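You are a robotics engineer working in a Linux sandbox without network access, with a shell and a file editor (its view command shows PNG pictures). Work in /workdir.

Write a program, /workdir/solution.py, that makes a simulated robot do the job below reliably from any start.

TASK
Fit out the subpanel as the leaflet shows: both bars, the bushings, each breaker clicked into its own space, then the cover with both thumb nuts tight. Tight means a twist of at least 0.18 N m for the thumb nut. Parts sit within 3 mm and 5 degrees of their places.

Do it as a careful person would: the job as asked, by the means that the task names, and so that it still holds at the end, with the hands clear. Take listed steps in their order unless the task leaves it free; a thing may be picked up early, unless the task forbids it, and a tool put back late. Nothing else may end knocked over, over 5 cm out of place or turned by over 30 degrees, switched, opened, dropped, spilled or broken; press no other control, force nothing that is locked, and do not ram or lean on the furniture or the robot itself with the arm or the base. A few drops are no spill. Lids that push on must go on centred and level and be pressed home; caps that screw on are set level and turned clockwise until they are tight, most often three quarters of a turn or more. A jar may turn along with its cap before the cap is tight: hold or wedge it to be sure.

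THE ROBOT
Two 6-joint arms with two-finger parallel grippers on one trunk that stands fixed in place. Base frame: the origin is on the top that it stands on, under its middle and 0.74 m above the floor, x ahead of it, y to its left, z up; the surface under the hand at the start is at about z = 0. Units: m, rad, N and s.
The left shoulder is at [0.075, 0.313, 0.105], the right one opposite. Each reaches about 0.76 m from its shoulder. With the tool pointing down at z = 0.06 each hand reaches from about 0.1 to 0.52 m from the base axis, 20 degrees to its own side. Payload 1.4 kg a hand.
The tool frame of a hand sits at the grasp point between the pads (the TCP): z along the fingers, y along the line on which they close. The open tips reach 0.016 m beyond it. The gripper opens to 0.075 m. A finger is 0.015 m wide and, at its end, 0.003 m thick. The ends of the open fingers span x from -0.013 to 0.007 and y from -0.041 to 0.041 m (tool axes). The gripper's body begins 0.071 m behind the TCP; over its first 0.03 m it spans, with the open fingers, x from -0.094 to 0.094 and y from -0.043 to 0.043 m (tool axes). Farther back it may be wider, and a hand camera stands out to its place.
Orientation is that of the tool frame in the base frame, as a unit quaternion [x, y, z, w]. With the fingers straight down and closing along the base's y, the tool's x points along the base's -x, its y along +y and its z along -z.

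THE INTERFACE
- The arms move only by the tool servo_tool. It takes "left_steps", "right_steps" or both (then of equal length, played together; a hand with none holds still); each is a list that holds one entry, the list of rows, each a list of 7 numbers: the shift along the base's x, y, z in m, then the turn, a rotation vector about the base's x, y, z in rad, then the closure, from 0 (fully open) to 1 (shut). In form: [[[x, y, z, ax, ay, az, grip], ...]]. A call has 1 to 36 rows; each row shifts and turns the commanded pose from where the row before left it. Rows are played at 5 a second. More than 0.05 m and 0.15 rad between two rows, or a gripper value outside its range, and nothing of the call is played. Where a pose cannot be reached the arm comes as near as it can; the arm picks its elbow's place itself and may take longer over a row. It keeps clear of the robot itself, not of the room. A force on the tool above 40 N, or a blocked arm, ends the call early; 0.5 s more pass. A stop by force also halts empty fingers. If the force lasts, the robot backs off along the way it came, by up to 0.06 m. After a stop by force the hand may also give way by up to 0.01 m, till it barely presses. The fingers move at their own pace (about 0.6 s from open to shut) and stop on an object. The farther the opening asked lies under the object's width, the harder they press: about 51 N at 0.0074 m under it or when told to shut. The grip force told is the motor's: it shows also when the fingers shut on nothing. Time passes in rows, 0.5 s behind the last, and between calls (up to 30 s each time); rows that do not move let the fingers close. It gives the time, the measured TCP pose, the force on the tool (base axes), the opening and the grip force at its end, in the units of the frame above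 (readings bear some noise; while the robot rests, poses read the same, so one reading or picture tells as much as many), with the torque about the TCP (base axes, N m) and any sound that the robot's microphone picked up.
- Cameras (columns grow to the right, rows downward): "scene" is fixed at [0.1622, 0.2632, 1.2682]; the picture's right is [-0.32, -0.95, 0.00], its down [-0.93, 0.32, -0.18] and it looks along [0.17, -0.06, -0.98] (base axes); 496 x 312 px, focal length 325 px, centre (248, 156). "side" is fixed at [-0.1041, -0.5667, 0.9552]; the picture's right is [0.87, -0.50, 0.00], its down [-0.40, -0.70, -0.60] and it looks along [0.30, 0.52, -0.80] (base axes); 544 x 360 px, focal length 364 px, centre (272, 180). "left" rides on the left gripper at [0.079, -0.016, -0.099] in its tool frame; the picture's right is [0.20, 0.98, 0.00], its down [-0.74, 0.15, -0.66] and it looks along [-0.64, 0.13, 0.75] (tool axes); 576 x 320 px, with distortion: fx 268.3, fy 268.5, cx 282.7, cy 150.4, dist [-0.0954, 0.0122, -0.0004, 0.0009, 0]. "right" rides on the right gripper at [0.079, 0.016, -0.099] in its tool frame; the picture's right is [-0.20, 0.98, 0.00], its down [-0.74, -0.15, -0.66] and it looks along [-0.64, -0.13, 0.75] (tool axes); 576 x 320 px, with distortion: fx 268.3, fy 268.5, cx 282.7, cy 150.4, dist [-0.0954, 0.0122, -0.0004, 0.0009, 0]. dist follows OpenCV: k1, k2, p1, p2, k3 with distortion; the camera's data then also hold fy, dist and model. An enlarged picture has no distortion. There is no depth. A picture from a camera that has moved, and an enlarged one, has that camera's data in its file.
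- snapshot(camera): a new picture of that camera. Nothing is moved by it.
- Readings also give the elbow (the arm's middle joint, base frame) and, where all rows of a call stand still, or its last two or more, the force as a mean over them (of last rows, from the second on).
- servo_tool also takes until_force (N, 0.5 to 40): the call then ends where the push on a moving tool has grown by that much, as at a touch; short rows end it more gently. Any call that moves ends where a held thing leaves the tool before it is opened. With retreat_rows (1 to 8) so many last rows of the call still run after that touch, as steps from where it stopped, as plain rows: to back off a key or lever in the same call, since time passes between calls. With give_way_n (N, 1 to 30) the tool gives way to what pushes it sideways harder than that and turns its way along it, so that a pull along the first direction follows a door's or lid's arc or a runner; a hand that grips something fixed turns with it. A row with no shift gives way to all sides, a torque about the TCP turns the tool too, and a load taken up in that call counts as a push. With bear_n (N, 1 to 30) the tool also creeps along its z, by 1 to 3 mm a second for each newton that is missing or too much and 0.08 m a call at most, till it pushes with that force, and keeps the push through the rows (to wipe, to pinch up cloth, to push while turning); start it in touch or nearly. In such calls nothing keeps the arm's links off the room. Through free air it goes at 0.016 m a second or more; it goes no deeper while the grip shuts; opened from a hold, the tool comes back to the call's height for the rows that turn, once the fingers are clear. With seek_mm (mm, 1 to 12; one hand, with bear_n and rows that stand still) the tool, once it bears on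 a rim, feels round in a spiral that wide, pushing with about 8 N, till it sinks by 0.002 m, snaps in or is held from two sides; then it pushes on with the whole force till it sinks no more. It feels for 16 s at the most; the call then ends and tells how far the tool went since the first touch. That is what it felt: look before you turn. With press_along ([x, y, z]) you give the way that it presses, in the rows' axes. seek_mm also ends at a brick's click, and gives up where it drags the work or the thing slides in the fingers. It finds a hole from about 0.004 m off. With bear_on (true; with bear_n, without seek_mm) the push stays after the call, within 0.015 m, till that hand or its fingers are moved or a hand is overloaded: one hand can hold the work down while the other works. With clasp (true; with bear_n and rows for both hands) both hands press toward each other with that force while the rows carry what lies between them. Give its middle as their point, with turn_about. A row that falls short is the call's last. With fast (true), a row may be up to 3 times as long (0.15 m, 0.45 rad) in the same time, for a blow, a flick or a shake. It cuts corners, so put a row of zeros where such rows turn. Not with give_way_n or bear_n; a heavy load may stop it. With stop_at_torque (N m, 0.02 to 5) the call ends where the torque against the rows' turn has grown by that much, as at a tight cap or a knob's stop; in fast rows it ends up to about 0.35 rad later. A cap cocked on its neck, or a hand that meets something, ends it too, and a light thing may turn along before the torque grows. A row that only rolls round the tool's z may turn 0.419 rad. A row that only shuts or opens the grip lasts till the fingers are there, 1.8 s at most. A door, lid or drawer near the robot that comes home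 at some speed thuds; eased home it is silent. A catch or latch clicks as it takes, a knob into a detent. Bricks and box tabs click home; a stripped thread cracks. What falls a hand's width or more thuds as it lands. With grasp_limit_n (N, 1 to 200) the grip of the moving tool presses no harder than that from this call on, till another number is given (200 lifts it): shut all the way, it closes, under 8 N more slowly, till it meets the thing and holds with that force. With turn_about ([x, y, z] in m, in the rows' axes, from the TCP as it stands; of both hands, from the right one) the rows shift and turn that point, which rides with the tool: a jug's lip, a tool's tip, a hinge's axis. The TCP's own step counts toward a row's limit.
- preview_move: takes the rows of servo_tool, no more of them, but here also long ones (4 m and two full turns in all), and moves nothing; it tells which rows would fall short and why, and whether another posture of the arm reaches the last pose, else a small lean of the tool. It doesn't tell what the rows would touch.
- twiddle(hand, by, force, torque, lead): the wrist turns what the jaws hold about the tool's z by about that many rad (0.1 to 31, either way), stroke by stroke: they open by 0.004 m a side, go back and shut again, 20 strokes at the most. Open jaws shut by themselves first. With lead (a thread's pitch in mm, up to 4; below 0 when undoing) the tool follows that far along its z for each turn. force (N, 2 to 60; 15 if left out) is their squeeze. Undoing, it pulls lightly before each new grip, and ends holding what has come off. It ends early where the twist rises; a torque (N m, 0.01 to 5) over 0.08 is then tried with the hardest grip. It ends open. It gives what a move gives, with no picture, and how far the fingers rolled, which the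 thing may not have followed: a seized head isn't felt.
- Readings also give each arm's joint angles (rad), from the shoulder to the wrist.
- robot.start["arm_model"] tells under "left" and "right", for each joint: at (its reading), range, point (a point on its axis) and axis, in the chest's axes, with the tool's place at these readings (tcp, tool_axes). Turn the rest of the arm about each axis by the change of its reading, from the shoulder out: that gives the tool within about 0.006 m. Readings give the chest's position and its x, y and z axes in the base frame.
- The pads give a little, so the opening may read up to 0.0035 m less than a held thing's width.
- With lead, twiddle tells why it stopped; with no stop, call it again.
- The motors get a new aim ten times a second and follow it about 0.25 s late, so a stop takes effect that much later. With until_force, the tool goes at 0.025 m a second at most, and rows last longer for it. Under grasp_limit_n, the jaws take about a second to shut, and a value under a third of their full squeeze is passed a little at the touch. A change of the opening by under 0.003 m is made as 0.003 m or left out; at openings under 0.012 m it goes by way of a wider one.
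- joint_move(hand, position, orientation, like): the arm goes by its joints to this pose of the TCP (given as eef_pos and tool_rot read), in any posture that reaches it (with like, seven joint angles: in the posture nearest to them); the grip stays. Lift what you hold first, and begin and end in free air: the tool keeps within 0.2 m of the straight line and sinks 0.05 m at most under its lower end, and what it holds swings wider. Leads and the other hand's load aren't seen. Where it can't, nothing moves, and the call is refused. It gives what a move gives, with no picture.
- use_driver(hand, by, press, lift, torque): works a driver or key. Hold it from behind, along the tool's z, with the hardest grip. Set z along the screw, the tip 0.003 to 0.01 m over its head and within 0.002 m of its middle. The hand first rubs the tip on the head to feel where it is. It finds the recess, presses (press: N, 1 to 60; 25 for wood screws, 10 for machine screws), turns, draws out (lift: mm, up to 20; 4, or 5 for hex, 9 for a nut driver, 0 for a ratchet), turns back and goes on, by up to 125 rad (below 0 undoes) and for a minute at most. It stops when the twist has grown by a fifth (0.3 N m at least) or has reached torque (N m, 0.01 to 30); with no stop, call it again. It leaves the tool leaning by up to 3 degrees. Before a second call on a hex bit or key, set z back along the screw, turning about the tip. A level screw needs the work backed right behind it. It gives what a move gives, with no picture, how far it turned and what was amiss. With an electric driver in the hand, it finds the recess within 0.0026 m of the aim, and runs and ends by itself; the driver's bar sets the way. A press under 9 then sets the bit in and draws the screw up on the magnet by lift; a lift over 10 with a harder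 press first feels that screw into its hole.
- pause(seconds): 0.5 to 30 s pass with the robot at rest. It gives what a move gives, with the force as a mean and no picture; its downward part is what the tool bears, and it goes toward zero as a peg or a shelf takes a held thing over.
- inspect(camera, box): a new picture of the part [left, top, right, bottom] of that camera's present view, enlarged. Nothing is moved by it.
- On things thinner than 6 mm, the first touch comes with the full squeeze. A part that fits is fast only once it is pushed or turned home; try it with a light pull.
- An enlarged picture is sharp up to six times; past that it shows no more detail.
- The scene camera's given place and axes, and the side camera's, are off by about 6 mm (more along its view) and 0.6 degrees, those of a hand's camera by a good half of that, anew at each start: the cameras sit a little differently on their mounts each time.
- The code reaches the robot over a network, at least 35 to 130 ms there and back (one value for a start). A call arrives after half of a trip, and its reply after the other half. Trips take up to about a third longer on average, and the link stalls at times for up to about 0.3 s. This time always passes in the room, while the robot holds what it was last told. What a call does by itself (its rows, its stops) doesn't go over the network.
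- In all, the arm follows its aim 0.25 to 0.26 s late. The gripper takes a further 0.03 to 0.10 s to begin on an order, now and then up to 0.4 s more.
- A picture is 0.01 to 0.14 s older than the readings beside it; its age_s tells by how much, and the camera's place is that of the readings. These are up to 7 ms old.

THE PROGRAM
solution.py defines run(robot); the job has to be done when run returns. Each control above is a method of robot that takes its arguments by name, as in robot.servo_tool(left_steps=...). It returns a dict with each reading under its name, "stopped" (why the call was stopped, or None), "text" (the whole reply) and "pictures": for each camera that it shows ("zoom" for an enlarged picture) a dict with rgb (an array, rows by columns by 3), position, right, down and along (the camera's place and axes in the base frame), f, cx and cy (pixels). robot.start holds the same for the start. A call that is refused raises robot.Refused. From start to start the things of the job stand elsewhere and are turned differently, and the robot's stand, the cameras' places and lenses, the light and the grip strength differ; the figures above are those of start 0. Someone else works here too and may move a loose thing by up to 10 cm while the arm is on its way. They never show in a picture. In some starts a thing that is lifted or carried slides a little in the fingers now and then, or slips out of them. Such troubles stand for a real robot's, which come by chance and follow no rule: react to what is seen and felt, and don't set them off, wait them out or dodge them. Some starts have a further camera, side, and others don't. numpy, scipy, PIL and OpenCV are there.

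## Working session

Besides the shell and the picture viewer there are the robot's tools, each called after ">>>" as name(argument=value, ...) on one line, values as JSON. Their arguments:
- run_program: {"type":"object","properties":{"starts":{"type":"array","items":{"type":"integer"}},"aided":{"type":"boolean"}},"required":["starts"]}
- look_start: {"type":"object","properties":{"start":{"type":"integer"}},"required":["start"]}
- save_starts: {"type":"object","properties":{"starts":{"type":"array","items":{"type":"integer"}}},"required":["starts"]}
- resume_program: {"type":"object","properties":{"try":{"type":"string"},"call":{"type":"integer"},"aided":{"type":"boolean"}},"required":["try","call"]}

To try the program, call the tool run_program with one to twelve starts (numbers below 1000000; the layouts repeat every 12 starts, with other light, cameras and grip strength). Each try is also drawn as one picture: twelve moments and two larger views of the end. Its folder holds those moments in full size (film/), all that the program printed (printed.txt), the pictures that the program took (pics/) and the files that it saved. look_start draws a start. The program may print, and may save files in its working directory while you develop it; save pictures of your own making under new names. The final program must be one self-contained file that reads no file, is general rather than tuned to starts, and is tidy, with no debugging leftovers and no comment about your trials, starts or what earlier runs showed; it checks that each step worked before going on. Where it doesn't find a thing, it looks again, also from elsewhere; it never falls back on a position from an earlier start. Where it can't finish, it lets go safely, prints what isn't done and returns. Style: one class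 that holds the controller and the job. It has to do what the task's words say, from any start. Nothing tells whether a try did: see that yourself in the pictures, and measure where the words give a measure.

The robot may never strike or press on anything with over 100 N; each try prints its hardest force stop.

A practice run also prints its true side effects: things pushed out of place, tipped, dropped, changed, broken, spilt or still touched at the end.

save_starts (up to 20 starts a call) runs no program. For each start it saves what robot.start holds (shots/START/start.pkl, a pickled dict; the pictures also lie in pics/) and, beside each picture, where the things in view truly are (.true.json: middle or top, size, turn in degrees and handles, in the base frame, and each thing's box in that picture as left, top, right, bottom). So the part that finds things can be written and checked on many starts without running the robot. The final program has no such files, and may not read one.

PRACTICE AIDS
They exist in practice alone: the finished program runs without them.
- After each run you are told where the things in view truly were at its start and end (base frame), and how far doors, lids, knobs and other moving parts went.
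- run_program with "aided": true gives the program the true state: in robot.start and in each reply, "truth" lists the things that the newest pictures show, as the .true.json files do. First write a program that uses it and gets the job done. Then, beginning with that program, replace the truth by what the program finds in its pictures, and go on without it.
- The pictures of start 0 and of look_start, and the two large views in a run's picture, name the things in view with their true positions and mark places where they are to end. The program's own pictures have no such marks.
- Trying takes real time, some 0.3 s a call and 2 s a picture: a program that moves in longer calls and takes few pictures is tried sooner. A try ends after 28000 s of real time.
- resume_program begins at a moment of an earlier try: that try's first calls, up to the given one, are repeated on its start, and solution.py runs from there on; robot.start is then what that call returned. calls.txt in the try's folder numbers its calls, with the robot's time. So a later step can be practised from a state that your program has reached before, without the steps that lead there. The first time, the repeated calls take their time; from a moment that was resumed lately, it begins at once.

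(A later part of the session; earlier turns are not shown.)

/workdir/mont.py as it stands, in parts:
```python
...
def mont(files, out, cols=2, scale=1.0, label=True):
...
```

View /workdir/v/a.png

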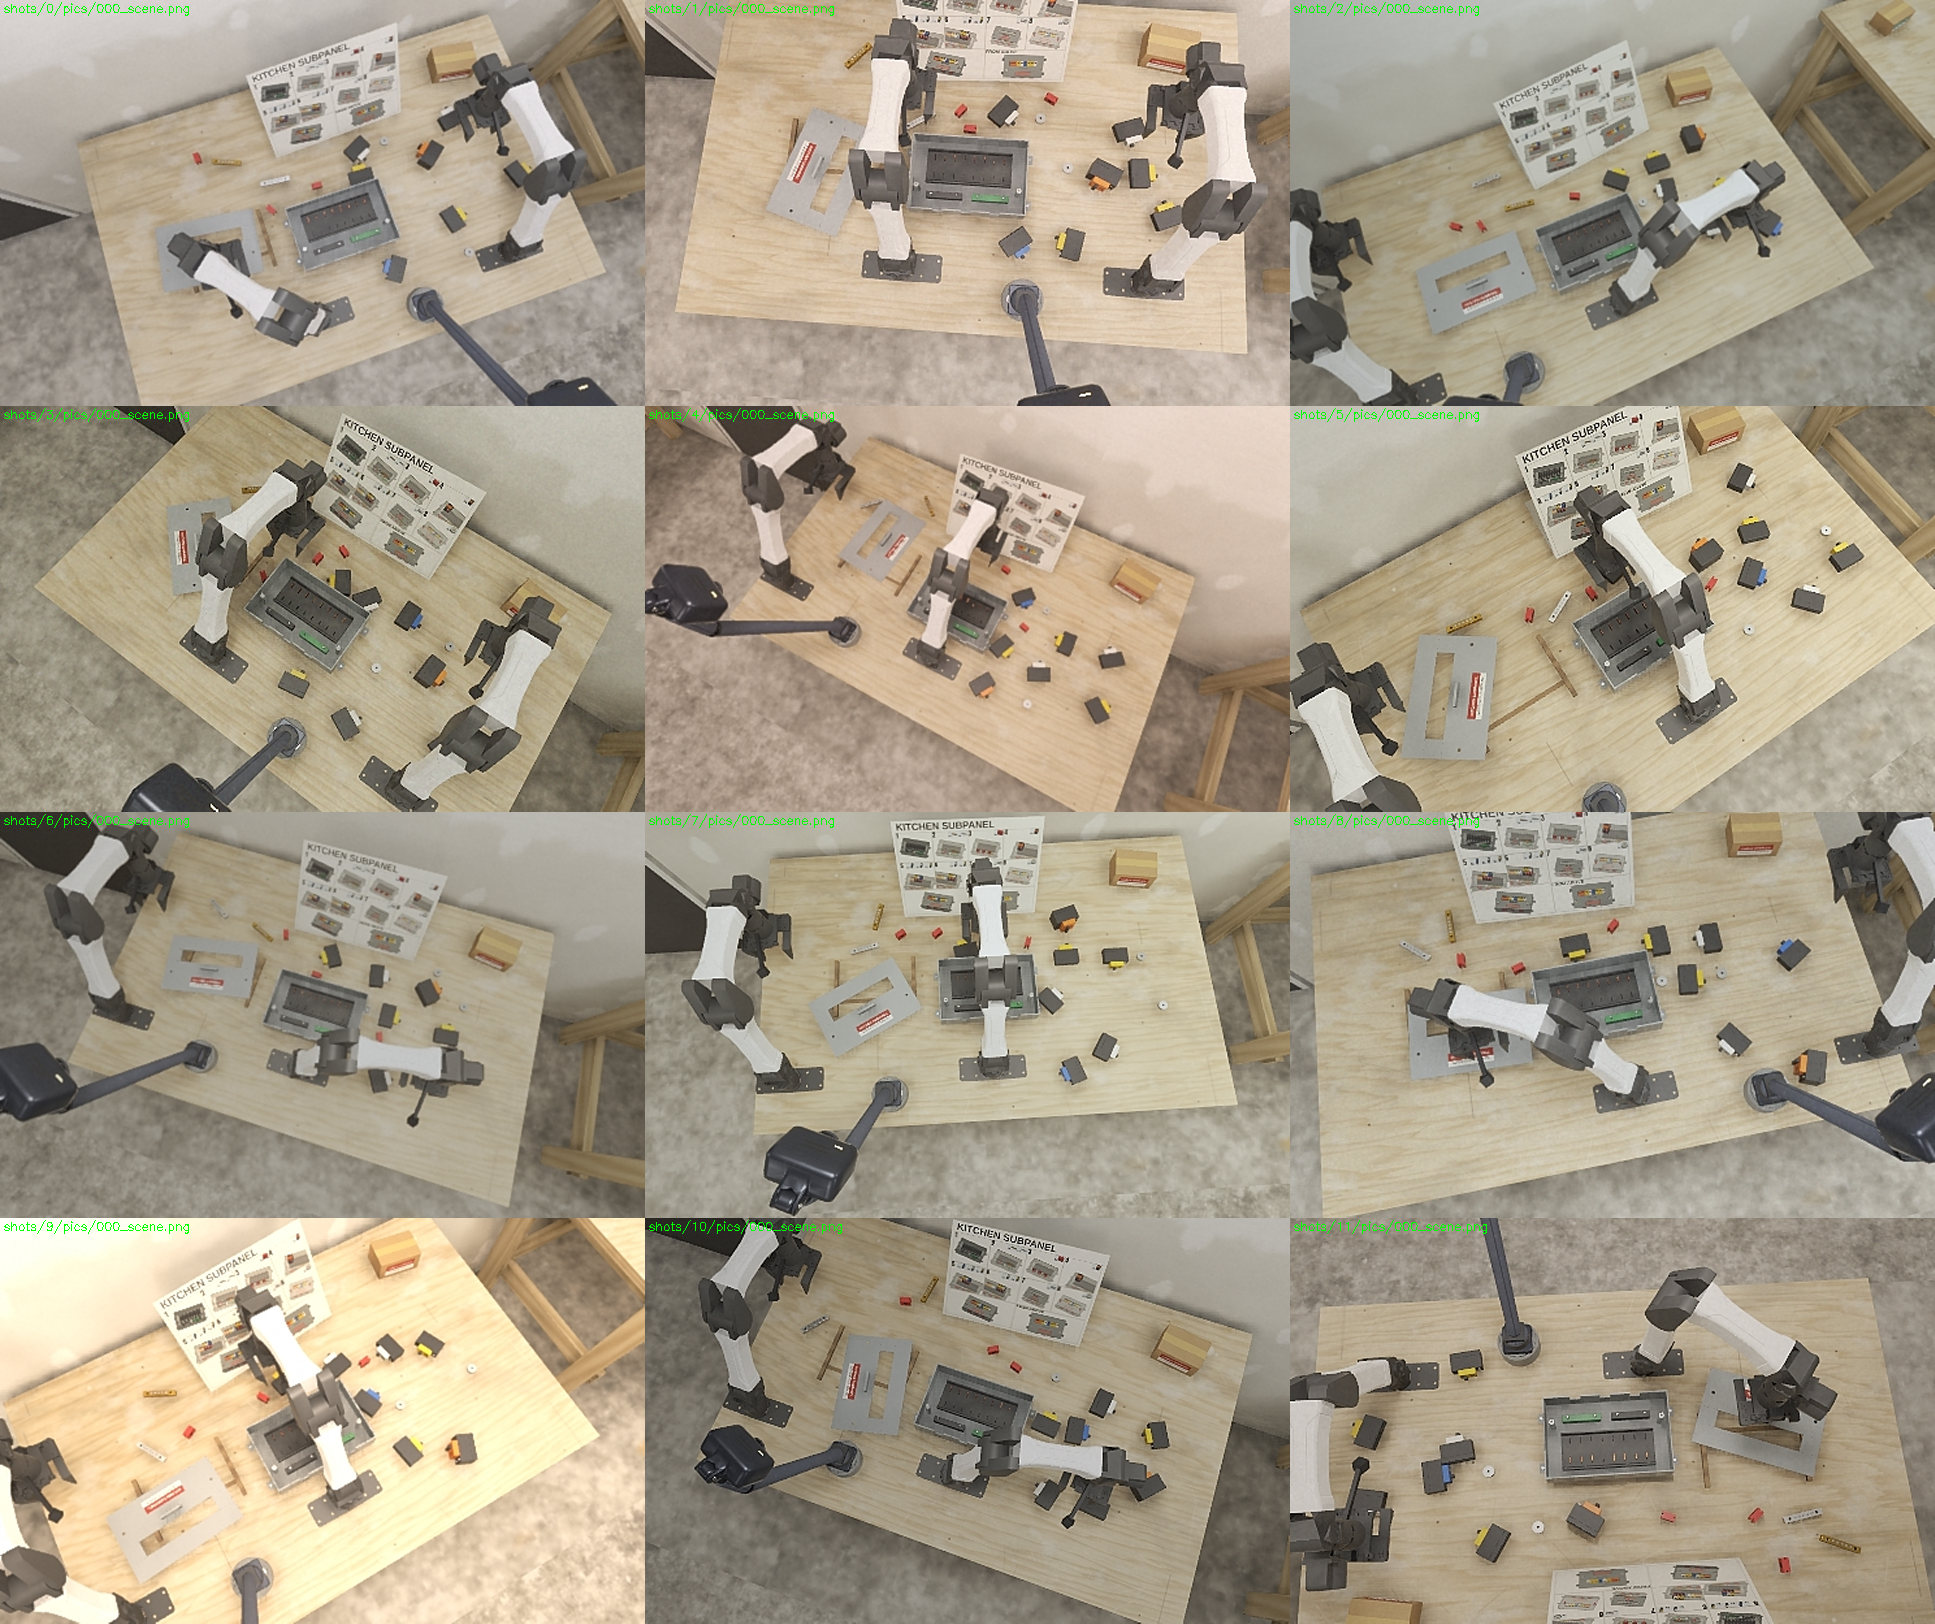

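```bash
cd /workdir; cat > /tmp/a.py <<'E'
import pickle,numpy as np,json
for s in range(12):
    S=pickle.load(open(f'shots/{s}/start.pkl','rb'))
    print(s,S['chest position'],S['chest axes'][0],[np.round(S['arm_model'][h]['point'][0],4).tolist() for h in('left','right')],S['left_eef_pos'],S['right_eef_pos'])
print(S.keys()); print(S['arm_model']['left']['range'],S['arm_model']['right']['range'])
E
python3 /tmp/a.py; cat solution.py; python3 -c "
import pickle
print(pickle.load(open('/tmp/c1.pkl','rb'))[0])" 2>&1 | sed 's/np.float64(\([-0-9]*\.[0-9][0-9]\)[0-9]*)/\1/g'
```

```text
0 [0.0001, -0.0002, 0.105] [1.0, 0.0, 0.0] [[0.06, 0.3, -0.0409], [0.06, -0.3, -0.0409]] [0.2316, 0.4985, 0.1086] [0.399, -0.2971, 0.1308]
1 [-0.0, -0.0001, 0.1052] [1.0, 0.0, 0.0] [[0.06, 0.3, -0.0409], [0.06, -0.3, -0.0409]] [0.399, 0.2974, 0.1323] [0.3968, -0.2977, 0.1313]
2 [-0.0001, -0.0, 0.105] [1.0, 0.0, 0.0] [[0.06, 0.3, -0.0409], [0.06, -0.3, -0.0409]] [0.3988, 0.2977, 0.133] [0.0863, -0.6421, 0.1317]
3 [0.0, -0.0001, 0.1051] [1.0, 0.0, 0.0] [[0.06, 0.3, -0.0409], [0.06, -0.3, -0.0409]] [0.3999, 0.2971, 0.1103] [0.3991, -0.2973, 0.1309]
4 [-0.0001, -0.0, 0.1048] [1.0, 0.0, 0.0] [[0.06, 0.3, -0.0409], [0.06, -0.3, -0.0409]] [0.3995, 0.297, 0.1125] [0.3997, -0.2974, 0.1308]
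5 [-0.0, 0.0002, 0.1049] [1.0, 0.0, 0.0] [[0.06, 0.3, -0.0409], [0.06, -0.3, -0.0409]] [0.3981, 0.2975, 0.132] [0.3996, -0.2974, 0.1309]
6 [0.0001, 0.0, 0.105] [1.0, 0.0, 0.0] [[0.06, 0.3, -0.0409], [0.06, -0.3, -0.0409]] [0.3996, 0.2972, 0.1118] [0.0867, -0.6424, 0.132]
7 [0.0, -0.0, 0.1051] [1.0, 0.0, 0.0] [[0.06, 0.3, -0.0409], [0.06, -0.3, -0.0409]] [0.3985, 0.2973, 0.1309] [0.3997, -0.298, 0.131]
8 [0.0001, 0.0001, 0.1051] [1.0, 0.0, 0.0] [[0.06, 0.3, -0.0409], [0.06, -0.3, -0.0409]] [0.1869, 0.6259, 0.1137] [0.3986, -0.2976, 0.1311]
9 [0.0, -0.0, 0.1049] [1.0, 0.0, 0.0] [[0.06, 0.3, -0.0409], [0.06, -0.3, -0.0409]] [0.3969, 0.2969, 0.1323] [0.4002, -0.2973, 0.1307]
10 [-0.0001, -0.0002, 0.1049] [1.0, 0.0, 0.0] [[0.06, 0.3, -0.0409], [0.06, -0.3, -0.0409]] [0.3987, 0.2976, 0.1288] [0.0863, -0.6424, 0.1317]
11 [-0.0001, 0.0, 0.1051] [1.0, 0.0, 0.0] [[0.06, 0.3, -0.0409], [0.06, -0.3, -0.0409]] [0.1814, 0.5303, 0.1315] [0.399, -0.2974, 0.1309]
dict_keys(['stopped', 'text', 'time_s', 'left_eef_pos', 'left_tool_rot', 'left_wrist_force', 'left_ft_torque', 'left_finger_gap', 'left_grip_force', 'left_joint angles', 'left_elbow', 'right_eef_pos', 'right_tool_rot', 'right_wrist_force', 'right_ft_torque', 'right_finger_gap', 'right_grip_force', 'right_joint angles', 'right_elbow', 'chest position', 'chest axes', 'pictures', 'arm_model'])
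[[-2.58309, 3.01942], [-1.53589, 2.05949], [0.0, 0.0], [0.03491, 3.05433], [-1.53589, 1.53589], [0.03491, 3.10669], [-2.05949, 2.05949]] [[-2.58309, 3.01942], [-1.53589, 2.05949], [0.0, 0.0], [0.03491, 3.05433], [-1.53589, 1.53589], [0.03491, 3.10669], [-2.05949, 2.05949]]
import sys; sys.path.insert(0,'/workdir/dev')
from lib0 import *
def run(robot):
    d=Dev(robot); h='right'; f=open('out.txt','w')
    d.move(h,[0.28,-0.3,0.14],DOWN); p0,R0=d.cmd[h]
    for y in(-0.3,-0.37):
      for yaw,tilt in((0,0),(0,10),(0,20),(0,30),(90,0),(-90,0),(90,10),(90,20)):
        res=[]
        for x in(0.138,0.18):
          for z in(0.1,0.06):
            R=Ry(tilt)@Rz(yaw)@DOWN; p=np.array([x,y,z])
            r=robot.preview_move(right_steps=[[[0,0,-0.03,*map(float,vr(R@R0.T)),0.5],[*map(float,p-p0+[0,0,0.03]),0,0,0,0.5]]]); res.append(r['text'].replace('right hand would fall short: ','').replace(' (1 is at the shoulder)','')[:95])
        print(y,yaw,tilt,res,file=f)
{'X': 94.96, 'Y': 145, 'w': 3.07, 'H': 61.29, 'fl': 3, 'nz': 39.34, 'np': 69.99, 'nw': 11.97, 'rx': 26.08, 'ro': 44.00, 'ri': 37.48, 'rc': 40.45, 'ry': 108.90, 'rz': 11.29, 'lz0': 17.15, 'lz': 21.16, 'bx': -51.03, 'bw': 7.78, 'by': 58.00, 'bl': 45.74, 'bz': 25.23, 'py': 32.00, 'pr': 2.82, 'pz': 35.23, 'sx': -34.96, 'sy': 125.99, 'sr': 6.53, 'sz': 60.29, 'tr': 2.98, 'tz': 75.08, 'pitch': 25.42, 'cx': 48.05, 'cl': 7.96, 'cw': 0.92, 'cz': 22.17, 'dx': 2.08, 'dl': 5.99, 'dw': 0.91, 'dz': 21.09}
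```

```bash
mkdir -p /workdir/src; cd /workdir; cat > src/a_base.py <<'E'
"""Fit out a subpanel with two arms: bars, bushings, breakers, cover and thumb nuts."""
from types import SimpleNamespace as NS

import cv2
import numpy as np
from scipy.spatial.transform import Rotation

cv2.setNumThreads(1)
inv, norm, rad = np.linalg.inv, np.linalg.norm, np.radians
MM = 0.001
HANDS = ("left", "right")
UP = np.array([0.0, 0.0, 1.0])


# ---------------------------------------------------------------- rigid motions

def rot(vector):
    return cv2.Rodrigues(np.asarray(vector, float))[0]


def rotvec(T):
    return Rotation.from_matrix(T[..., :3, :3]).as_rotvec()


def pose(p=(0, 0, 0), R=None):
    T = np.eye(4)
    T[:3, 3] = p
    if R is not None:
        T[:3, :3] = R
    return T


def turn(axis, angle):
    """Rotation about x, y or z (0, 1, 2) as 4 x 4; the angle may be an array."""
    angle = np.asarray(angle, float)
    T = np.zeros(angle.shape + (4, 4))
    i, j = (axis + 1) % 3, (axis + 2) % 3
    T[..., axis, axis] = T[..., 3, 3] = 1
    T[..., i, i] = T[..., j, j] = np.cos(angle)
    T[..., j, i] = np.sin(angle)
    T[..., i, j] = -T[..., j, i]
    return T


def rx(degrees):
    return turn(0, rad(degrees))


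def ry(degrees):
    return turn(1, rad(degrees))


def rz(degrees):
    return turn(2, rad(degrees))


def mm(x=0, y=0, z=0):
    return pose(np.array([x, y, z]) * MM)


def twist(x):
    return pose(x[:3], rot(x[3:6]))


def untwist(T):
    return np.r_[T[:3, 3], rotvec(T)]


def apply(T, points):
    return points @ np.swapaxes(T[..., :3, :3], -1, -2) + (T[:3, 3] if T.ndim == 2 else T[..., None, :3, 3])


def shifted(T, shift):
    T = T.copy()
    T[..., :3, 3] += shift
    return T


def distance(A, B):
    """Shift (m) and turn (degrees) between two poses."""
    return norm(A[:3, 3] - B[:3, 3]), np.degrees(norm(rotvec(inv(A) @ B)))


# ---------------------------------------------------------------- the arm

SHOULDER_OUT, SHOULDER_UP = 0.02, 0.105
UPPER_ARM, FOREARM, FOREARM_BEND, WRIST_LINK = 0.264, 0.25224, 0.2402, 0.074
WRIST_TO_TCP = np.array([0.044, 0.0, 0.1663])
JOINT_LOW = np.array([-2.58, -1.536, 0.035, -1.536, -1.536, -2.059])
JOINT_HIGH = np.array([2.58, 2.059, 3.054, 1.536, 1.536, 2.059])
DOWN = ry(180)


def links(base, q):
    """Frames of the six links for joint angles q (..., 6); the last one is the tool."""
    q = np.asarray(q, float)
    steps = ((2, q[..., 0], (base[0], base[1], 0)),
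             (1, q[..., 1], (SHOULDER_OUT, 0, SHOULDER_UP)),
             (1, q[..., 2] - FOREARM_BEND, (0, 0, UPPER_ARM)),
             (1, q[..., 3] + FOREARM_BEND, (0, 0, FOREARM)),
             (0, q[..., 4], (0, 0, WRIST_LINK)),
             (2, q[..., 5], (0, 0, 0)))
    frames, T = [], np.eye(4)
    for axis, angle, offset in steps:
        T = T @ pose(offset) @ turn(axis, angle)
        frames.append(T)
    return frames + [T @ pose(WRIST_TO_TCP)]


def forward(base, q):
    return links(base, q)[-1]


def inverse(base, T):
    """Joint angles for tool poses T, and how far (rad) they stay from the limits."""
    R = T[..., :3, :3]
    wrist = T[..., :3, 3] - R @ WRIST_TO_TCP
    x, y = wrist[..., 0] - base[0], wrist[..., 1] - base[1]
    q1 = np.arctan2(y, x)
    c, s = np.cos(q1), np.sin(q1)
    across = c[..., None] * R[..., 1, :] - s[..., None] * R[..., 0, :]
    pitch = np.arctan2(c * R[..., 0, 2] + s * R[..., 1, 2], R[..., 2, 2]) % (2 * np.pi)
    out = np.hypot(x, y) - SHOULDER_OUT - WRIST_LINK * np.sin(pitch)
    up = wrist[..., 2] - SHOULDER_UP - WRIST_LINK * np.cos(pitch)
    cosine = (out ** 2 + up ** 2 - UPPER_ARM ** 2 - FOREARM ** 2) / (2 * UPPER_ARM * FOREARM)
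    elbow = np.arccos(np.clip(cosine, -1, 1))
    q2 = np.arctan2(out, up) - np.arctan2(FOREARM * np.sin(elbow), UPPER_ARM + FOREARM * np.cos(elbow))
    q3 = elbow + FOREARM_BEND
    q = np.stack([q1, q2, q3, pitch - q2 - q3, -np.arcsin(np.clip(across[..., 2], -1, 1)),
                  np.arctan2(across[..., 0], across[..., 1])], -1)
    margin = np.minimum(q - JOINT_LOW, JOINT_HIGH - q).min(-1)
    return q, np.minimum(margin, (0.97 - cosine) * 2)
E
cat > solution.py <<'E'
import sys; sys.path.insert(0,'/workdir/src')
from a_base import *
import pickle,time
def run(robot):
    out=[]; S=robot.start
    B={'left':(0.06,0.3),'right':(0.06,-0.3)}
    cur={h:pose(S[h+'_eef_pos'],Rotation.from_quat(S[h+'_tool_rot']).as_matrix()) for h in HANDS}
    def rows(h,Ts):
        r=[];P=cur[h]
        for T in Ts: r.append([*map(float,T[:3,3]-P[:3,3]),*map(float,rotvec(T@inv(P))),0.7]); P=T
        return r
    def ask(h,T):
        q,m=inverse(B[h],T)
        if m<0: return 'ik'
        q0=inverse(B[h],cur[h])[0]; q1=q.copy(); q1[1:4]=q0[1:4]
        Ts=[forward(B[h],q0+(q1-q0)*t) for t in(.33,.66,1)]+[forward(B[h],q1+(q-q1)*t) for t in(.33,.66,1)]
        try: t=robot.preview_move(**{h+'_steps':[rows(h,Ts)]})['text']
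        except robot.Refused as e: t='REF '+str(e)
        return t
    print(inverse(B['left'],cur['left']),S['left_joint angles'],inverse(B['right'],cur['right']),S['right_joint angles'])
    for x in(0.138,0.16,0.19):
      for y in(-0.3,-0.37,-0.23):
        for z in(0.06,0.085):
          for yaw in(0,90,-90):
            for lean in range(-40,41,10):
                T=pose([x,y,z])@rz(yaw)@ry(lean)@DOWN; out.append(('right',x,y,z,yaw,lean,ask('right',T)))
    # park the right arm turned away, then ask for the left
    q0=inverse(B['right'],cur['right'])[0]; q1=q0.copy(); q1[0]=-2.0
    Ts=[forward(B['right'],q0+(q1-q0)*t) for t in np.linspace(0,1,22)[1:]]
    robot.servo_tool(right_steps=[rows('right',Ts)])
    for x in(0.138,0.16,0.19):
      for y in(-0.3,-0.37,-0.23):
        for z in(0.06,0.085):
            for lean in range(0,61,10):
                T=pose([x,y,z])@rz(-90)@ry(-lean)@DOWN; out.append(('left',x,y,z,-90,lean,ask('left',T)))
    pickle.dump(out,open('out.pkl','wb'))
E
```

```text
(no output)
```

>>> run_program(starts=[9], aided=true)

```text
start 9: the program ran to its end; ended at 25 s after 467 calls; force stops 0; side effects: none; picture: runs/008_start9/film.png
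truly, at the start (base frame, m): neutral bar middle [0.423, 0.093, 0.008], turned -150.0 degrees; ground bar middle [0.566, 0.006, 0.008], turned 63.0 degrees; cable bushing middle [0.421, -0.019, 0.013], turned 120.0 degrees; cable bushing middle [0.411, -0.24, 0.013], turned -149.0 degrees; cable bushing middle [0.366, -0.543, 0.013], turned -82.0 degrees; subpanel cover middle [0.232, 0.108, 0.021], turned 95.0 degrees; orange double breaker middle [0.017, -0.629, 0.025], turned -112.0 degrees; yellow breaker middle [0.318, -0.729, 0.012], turned -65.0 degrees; white breaker middle [0.366, -0.62, 0.012], turned -78.0 degrees; blue breaker middle [0.26, -0.495, 0.012], turned 113.0 degrees; yellow breaker middle [0.085, -0.52, 0.012], turned 100.0 degrees; yellow breaker middle [0.434, -0.317, 0.012], turned -166.0 degrees; white breaker middle [0.403, -0.465, 0.012], turned -167.0 degrees; thumb nut middle [0.205, -0.563, 0.008], turned -155.0 degrees; thumb nut middle [0.198, -0.801, 0.008], turned 112.0 degrees; leaflet middle [0.621, -0.319, 0.133], turned -83.0 degrees
truly, at the end (base frame, m): neutral bar middle [0.423, 0.093, 0.008], turned -150.0 degrees; ground bar middle [0.566, 0.006, 0.008], turned 63.0 degrees; cable bushing middle [0.421, -0.019, 0.013], turned 120.0 degrees; cable bushing middle [0.411, -0.24, 0.013], turned -149.0 degrees; cable bushing middle [0.366, -0.543, 0.013], turned -82.0 degrees; subpanel cover middle [0.232, 0.108, 0.021], turned 95.0 degrees; orange double breaker middle [-0.013, -0.552, 0.025], turned -113.0 degrees; yellow breaker middle [0.318, -0.729, 0.012], turned -65.0 degrees; white breaker middle [0.366, -0.62, 0.012], turned -78.0 degrees; blue breaker middle [0.26, -0.495, 0.012], turned 113.0 degrees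; yellow breaker middle [0.085, -0.52, 0.012], turned 100.0 degrees; yellow breaker middle [0.434, -0.317, 0.012], turned -166.0 degrees; white breaker middle [0.403, -0.465, 0.012], turned -167.0 degrees; thumb nut middle [0.205, -0.563, 0.008], turned -155.0 degrees; thumb nut middle [0.198, -0.801, 0.008], turned 112.0 degrees
(array([-0.0050461 ,  0.43467977,  1.26520451,  1.44566601,  0.00602798,
       -0.00903416]), np.float64(0.09033398587515484)) [0.005, 0.435, 0.0, 1.265, 1.445, 1.564, 0.009] (array([ 0.00376418,  0.43597275,  1.26763711,  1.4299424 , -0.00594561,
        0.00978807]), np.float64(0.10605759886579658)) [0.005, 0.435, 0.0, 1.269, 1.429, 1.566, 0.009]
```

```bash
cd /workdir; cat > /tmp/a.py <<'E'
import pickle,re,collections
O=pickle.load(open('runs/008_start9/out.pkl','rb')); D=collections.OrderedDict()
def sh(t):
    if t=='ik': return ' . '
    if 'every row' in t: return 'OK '
    m=re.findall(r'short by ([0-9.]+) m',t); last='row 6' in t or 'rows' in t
    return ('%2d'%round(float(m[-1])*1000) if m else '??')+('b' if 'body' in t else 'j')
for h,x,y,z,yaw,lean,t in O: D.setdefault((h,x,y,z),collections.OrderedDict()).setdefault(yaw,[]).append(sh(t))
for k,v in D.items(): print('%5s %.3f %.2f %.3f'%k,' | '.join(' '.join(r) for r in v.values()))
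print([o[-1] for o in O if 'short' in o[-1]][:3])
E
python3 /tmp/a.py
```

```text
right 0.138 -0.30 0.060 85b 78b 70b 61b 49b 38b 26b 14b OK  |  .   .  51b 51b 51b 51b 49b 46b 43b |  .   .  50b 51b 54b 55b 53b 50b 45b
right 0.138 -0.30 0.085 65b 58b 49b 41b 31b 22b 13b  4b OK  |  .   .   .  42b 42b 42b 43b 42b 42b |  .   .   .  43b 44b 45b 46b 46b 45b
right 0.138 -0.37 0.060 43b 23b 15b 10b 13b  7b OK  OK  OK  |  .   .   .   .  48b 55b 60b 63b 69b | 41b 28b 19b 11b 11b 12b 12b 14b 15b
right 0.138 -0.37 0.085 21b  3b  4b OK  OK  OK  OK  OK  OK  |  .   .   .   .  31b 40b 48b 54b 63b | 27b 13b  6b OK  OK  OK  OK  OK  OK 
right 0.138 -0.23 0.060 40b 18b 12b OK  OK  OK  OK  OK  OK  | 46b 31b 18b 13b 14b 16b 17b 17b 18b |  .   .   .   .  47b 55b 60b 63b 68b
right 0.138 -0.23 0.085 25b OK  OK  OK  OK  OK  OK  OK  OK  | 28b 13b  6b OK  OK  OK  OK  OK  OK  |  .   .   .   .  33b 40b 49b 54b 58b
right 0.160 -0.30 0.060 81b 71b 61b 48b 34b 19b OK  OK  OK  |  .  26b 29b 28b 28b 28b 27b 26b 22b |  .  26b 28b 29b 29b 29b 30b 27b 22b
right 0.160 -0.30 0.085 61b 52b 41b 28b 15b OK  OK  OK  OK  |  .   .  19b 19b 18b 16b 18b 20b 20b |  .   .  19b 21b 20b 19b 18b 20b 20b
right 0.160 -0.37 0.060 31b 24b 17b 15b  8b OK  OK  OK  OK  |  .   .   .   .  30b 36b 38b 40b 39b | 23b 15b  8b OK  OK  OK  OK  OK  OK 
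right 0.160 -0.37 0.085 19b  8b  4b OK  OK  OK  OK  OK  OK  |  .   .   .   .  15b 22b 30b 32b 34b |  9b OK  OK  OK  OK  OK  OK  OK  OK 
right 0.160 -0.23 0.060 10b OK  OK  OK  OK  OK  OK  OK  OK  | 26b 18b  8b OK  OK  OK  OK  OK  OK  |  .   .   .   .  29b 34b 38b 40b 39b
right 0.160 -0.23 0.085 OK  OK  OK  OK  OK  OK  OK  OK  OK  | 12b OK  OK  OK  OK  OK  OK  OK  OK  |  .   .   .   .  15b 22b 29b 32b 35b
right 0.190 -0.30 0.060 71b 59b 45b 31b 13b OK  OK  OK  OK  |  .  OK  OK  OK  OK  OK  OK  OK  OK  |  .  OK  OK  OK  OK  OK  OK  OK  OK 
right 0.190 -0.30 0.085 53b 42b 28b 11b OK  OK  OK  OK   .  |  .  OK  OK  OK  OK  OK  OK  OK  OK  |  .  OK  OK  OK  OK  OK  OK  OK  OK 
right 0.190 -0.37 0.060 39b 26b 18b 10b OK  OK  OK  OK  OK  |  .   .   .  OK  OK   4b  3b OK  OK  | OK  OK  OK  OK  OK  OK  OK  OK  OK 
right 0.190 -0.37 0.085 25b 13b  6b OK  OK  OK  OK  OK   .  |  .   .   .  OK  OK  OK  OK  OK  OK  | OK  OK  OK  OK  OK  OK  OK  OK  OK 
right 0.190 -0.23 0.060 OK  OK  OK  OK  OK  OK  OK  OK  OK  | OK  OK  OK  OK  OK  OK  OK  OK  OK  |  .   .   .  OK  OK  OK   5b  3b OK 
right 0.190 -0.23 0.085 OK  OK  OK  OK  OK  OK  OK  OK   .  | OK  OK  OK  OK  OK  OK  OK  OK  OK  |  .   .   .  OK  OK  OK  OK  OK  OK 
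 left 0.138 -0.30 0.060  .   .   .   .  57b 12b 41b
 left 0.138 -0.30 0.085  .   .   .   .  24j 26j 30j
 left 0.138 -0.37 0.060  .   .   .   .   .   .  34b
 left 0.138 -0.37 0.085  .   .   .   .   .   .   9j
 left 0.138 -0.23 0.060  .   .   .  33b 37b 43b  6b
 left 0.138 -0.23 0.085  .   .   .  OK  OK  OK  OK 
 left 0.160 -0.30 0.060  .   .   .   .  OK  OK  24b
 left 0.160 -0.30 0.085  .   .   .   .  OK  OK  OK 
 left 0.160 -0.37 0.060  .   .   .   .   .   .  93j
 left 0.160 -0.37 0.085  .   .   .   .   .   .  94j
 left 0.160 -0.23 0.060  .   .   .  OK  OK  OK  OK 
 left 0.160 -0.23 0.085  .   .   .  OK  OK  OK  OK 
 left 0.190 -0.30 0.060  .   .   .   .  OK  OK  OK 
 left 0.190 -0.30 0.085  .   .   .   .   .  OK  OK 
 left 0.190 -0.37 0.060  .   .   .   .   .   .  OK 
 left 0.190 -0.37 0.085  .   .   .   .   .   .  OK 
 left 0.190 -0.23 0.060  .   .   .  OK  OK  OK  OK 
 left 0.190 -0.23 0.085  .   .   .  OK  OK  OK  OK 
["right hand would fall short: row 6 (row 6: the arm would meet the robot's body; short by 0.085 m and 0.192 rad; no clear posture reaches the last pose from here)", "right hand would fall short: row 6 (row 6: the arm would meet the robot's body; short by 0.078 m and 0.14 rad; no clear posture reaches the last pose from here; it does with the tool turned by [-0.314, 0.367, -0.192] rad about the base axes)", "right hand would fall short: row 6 (row 6: the arm would meet the robot's body; short by 0.07 m and 0.07 rad; no clear posture reaches the last pose from here; it does with the tool turned by [-0.349, 0.367, -0.122] rad about the base axes)"]
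```

```bash
cd /workdir; cat > /tmp/a.py <<'E'
import pickle,sys; sys.path.insert(0,'/workdir'); import mont
L=[l for l in pickle.load(open('runs/005_start14/log.pkl','rb')) if l['tag']!='full']
print([l['tag'] for l in L])
L2=pickle.load(open('runs/006_start11/log.pkl','rb')); print([l['tag'] for l in L2][36:])
ims=[L[i]['pic']['rgb'][...,::-1] for i in(1,3,5,7,8,10,12,14,16)]+[l['pic']['rgb'][...,::-1] for l in L[17:20]]
mont.mont(ims,'v/a.png',3,1)
E
python3 /tmp/a.py
```

```text
['white', 'white', 'white', 'white', 'white2', 'white2', 'white2', 'white2', 'nut', 'nut', 'bush', 'bush', 'bush', 'bush', 'bar', 'bar', 'bar', 'orange', 'orange', 'orange']
['box', 'boxzoom', 'box', 'box', 'box', 'boxzoom', 'box', 'box', 'box', 'boxzoom', 'box', 'box', 'box', 'boxzoom', 'grip', 'tips', 'grip', 'tips', 'grip', 'tips', 'gripper', 'gripper', 'gripper', 'gripper']
```

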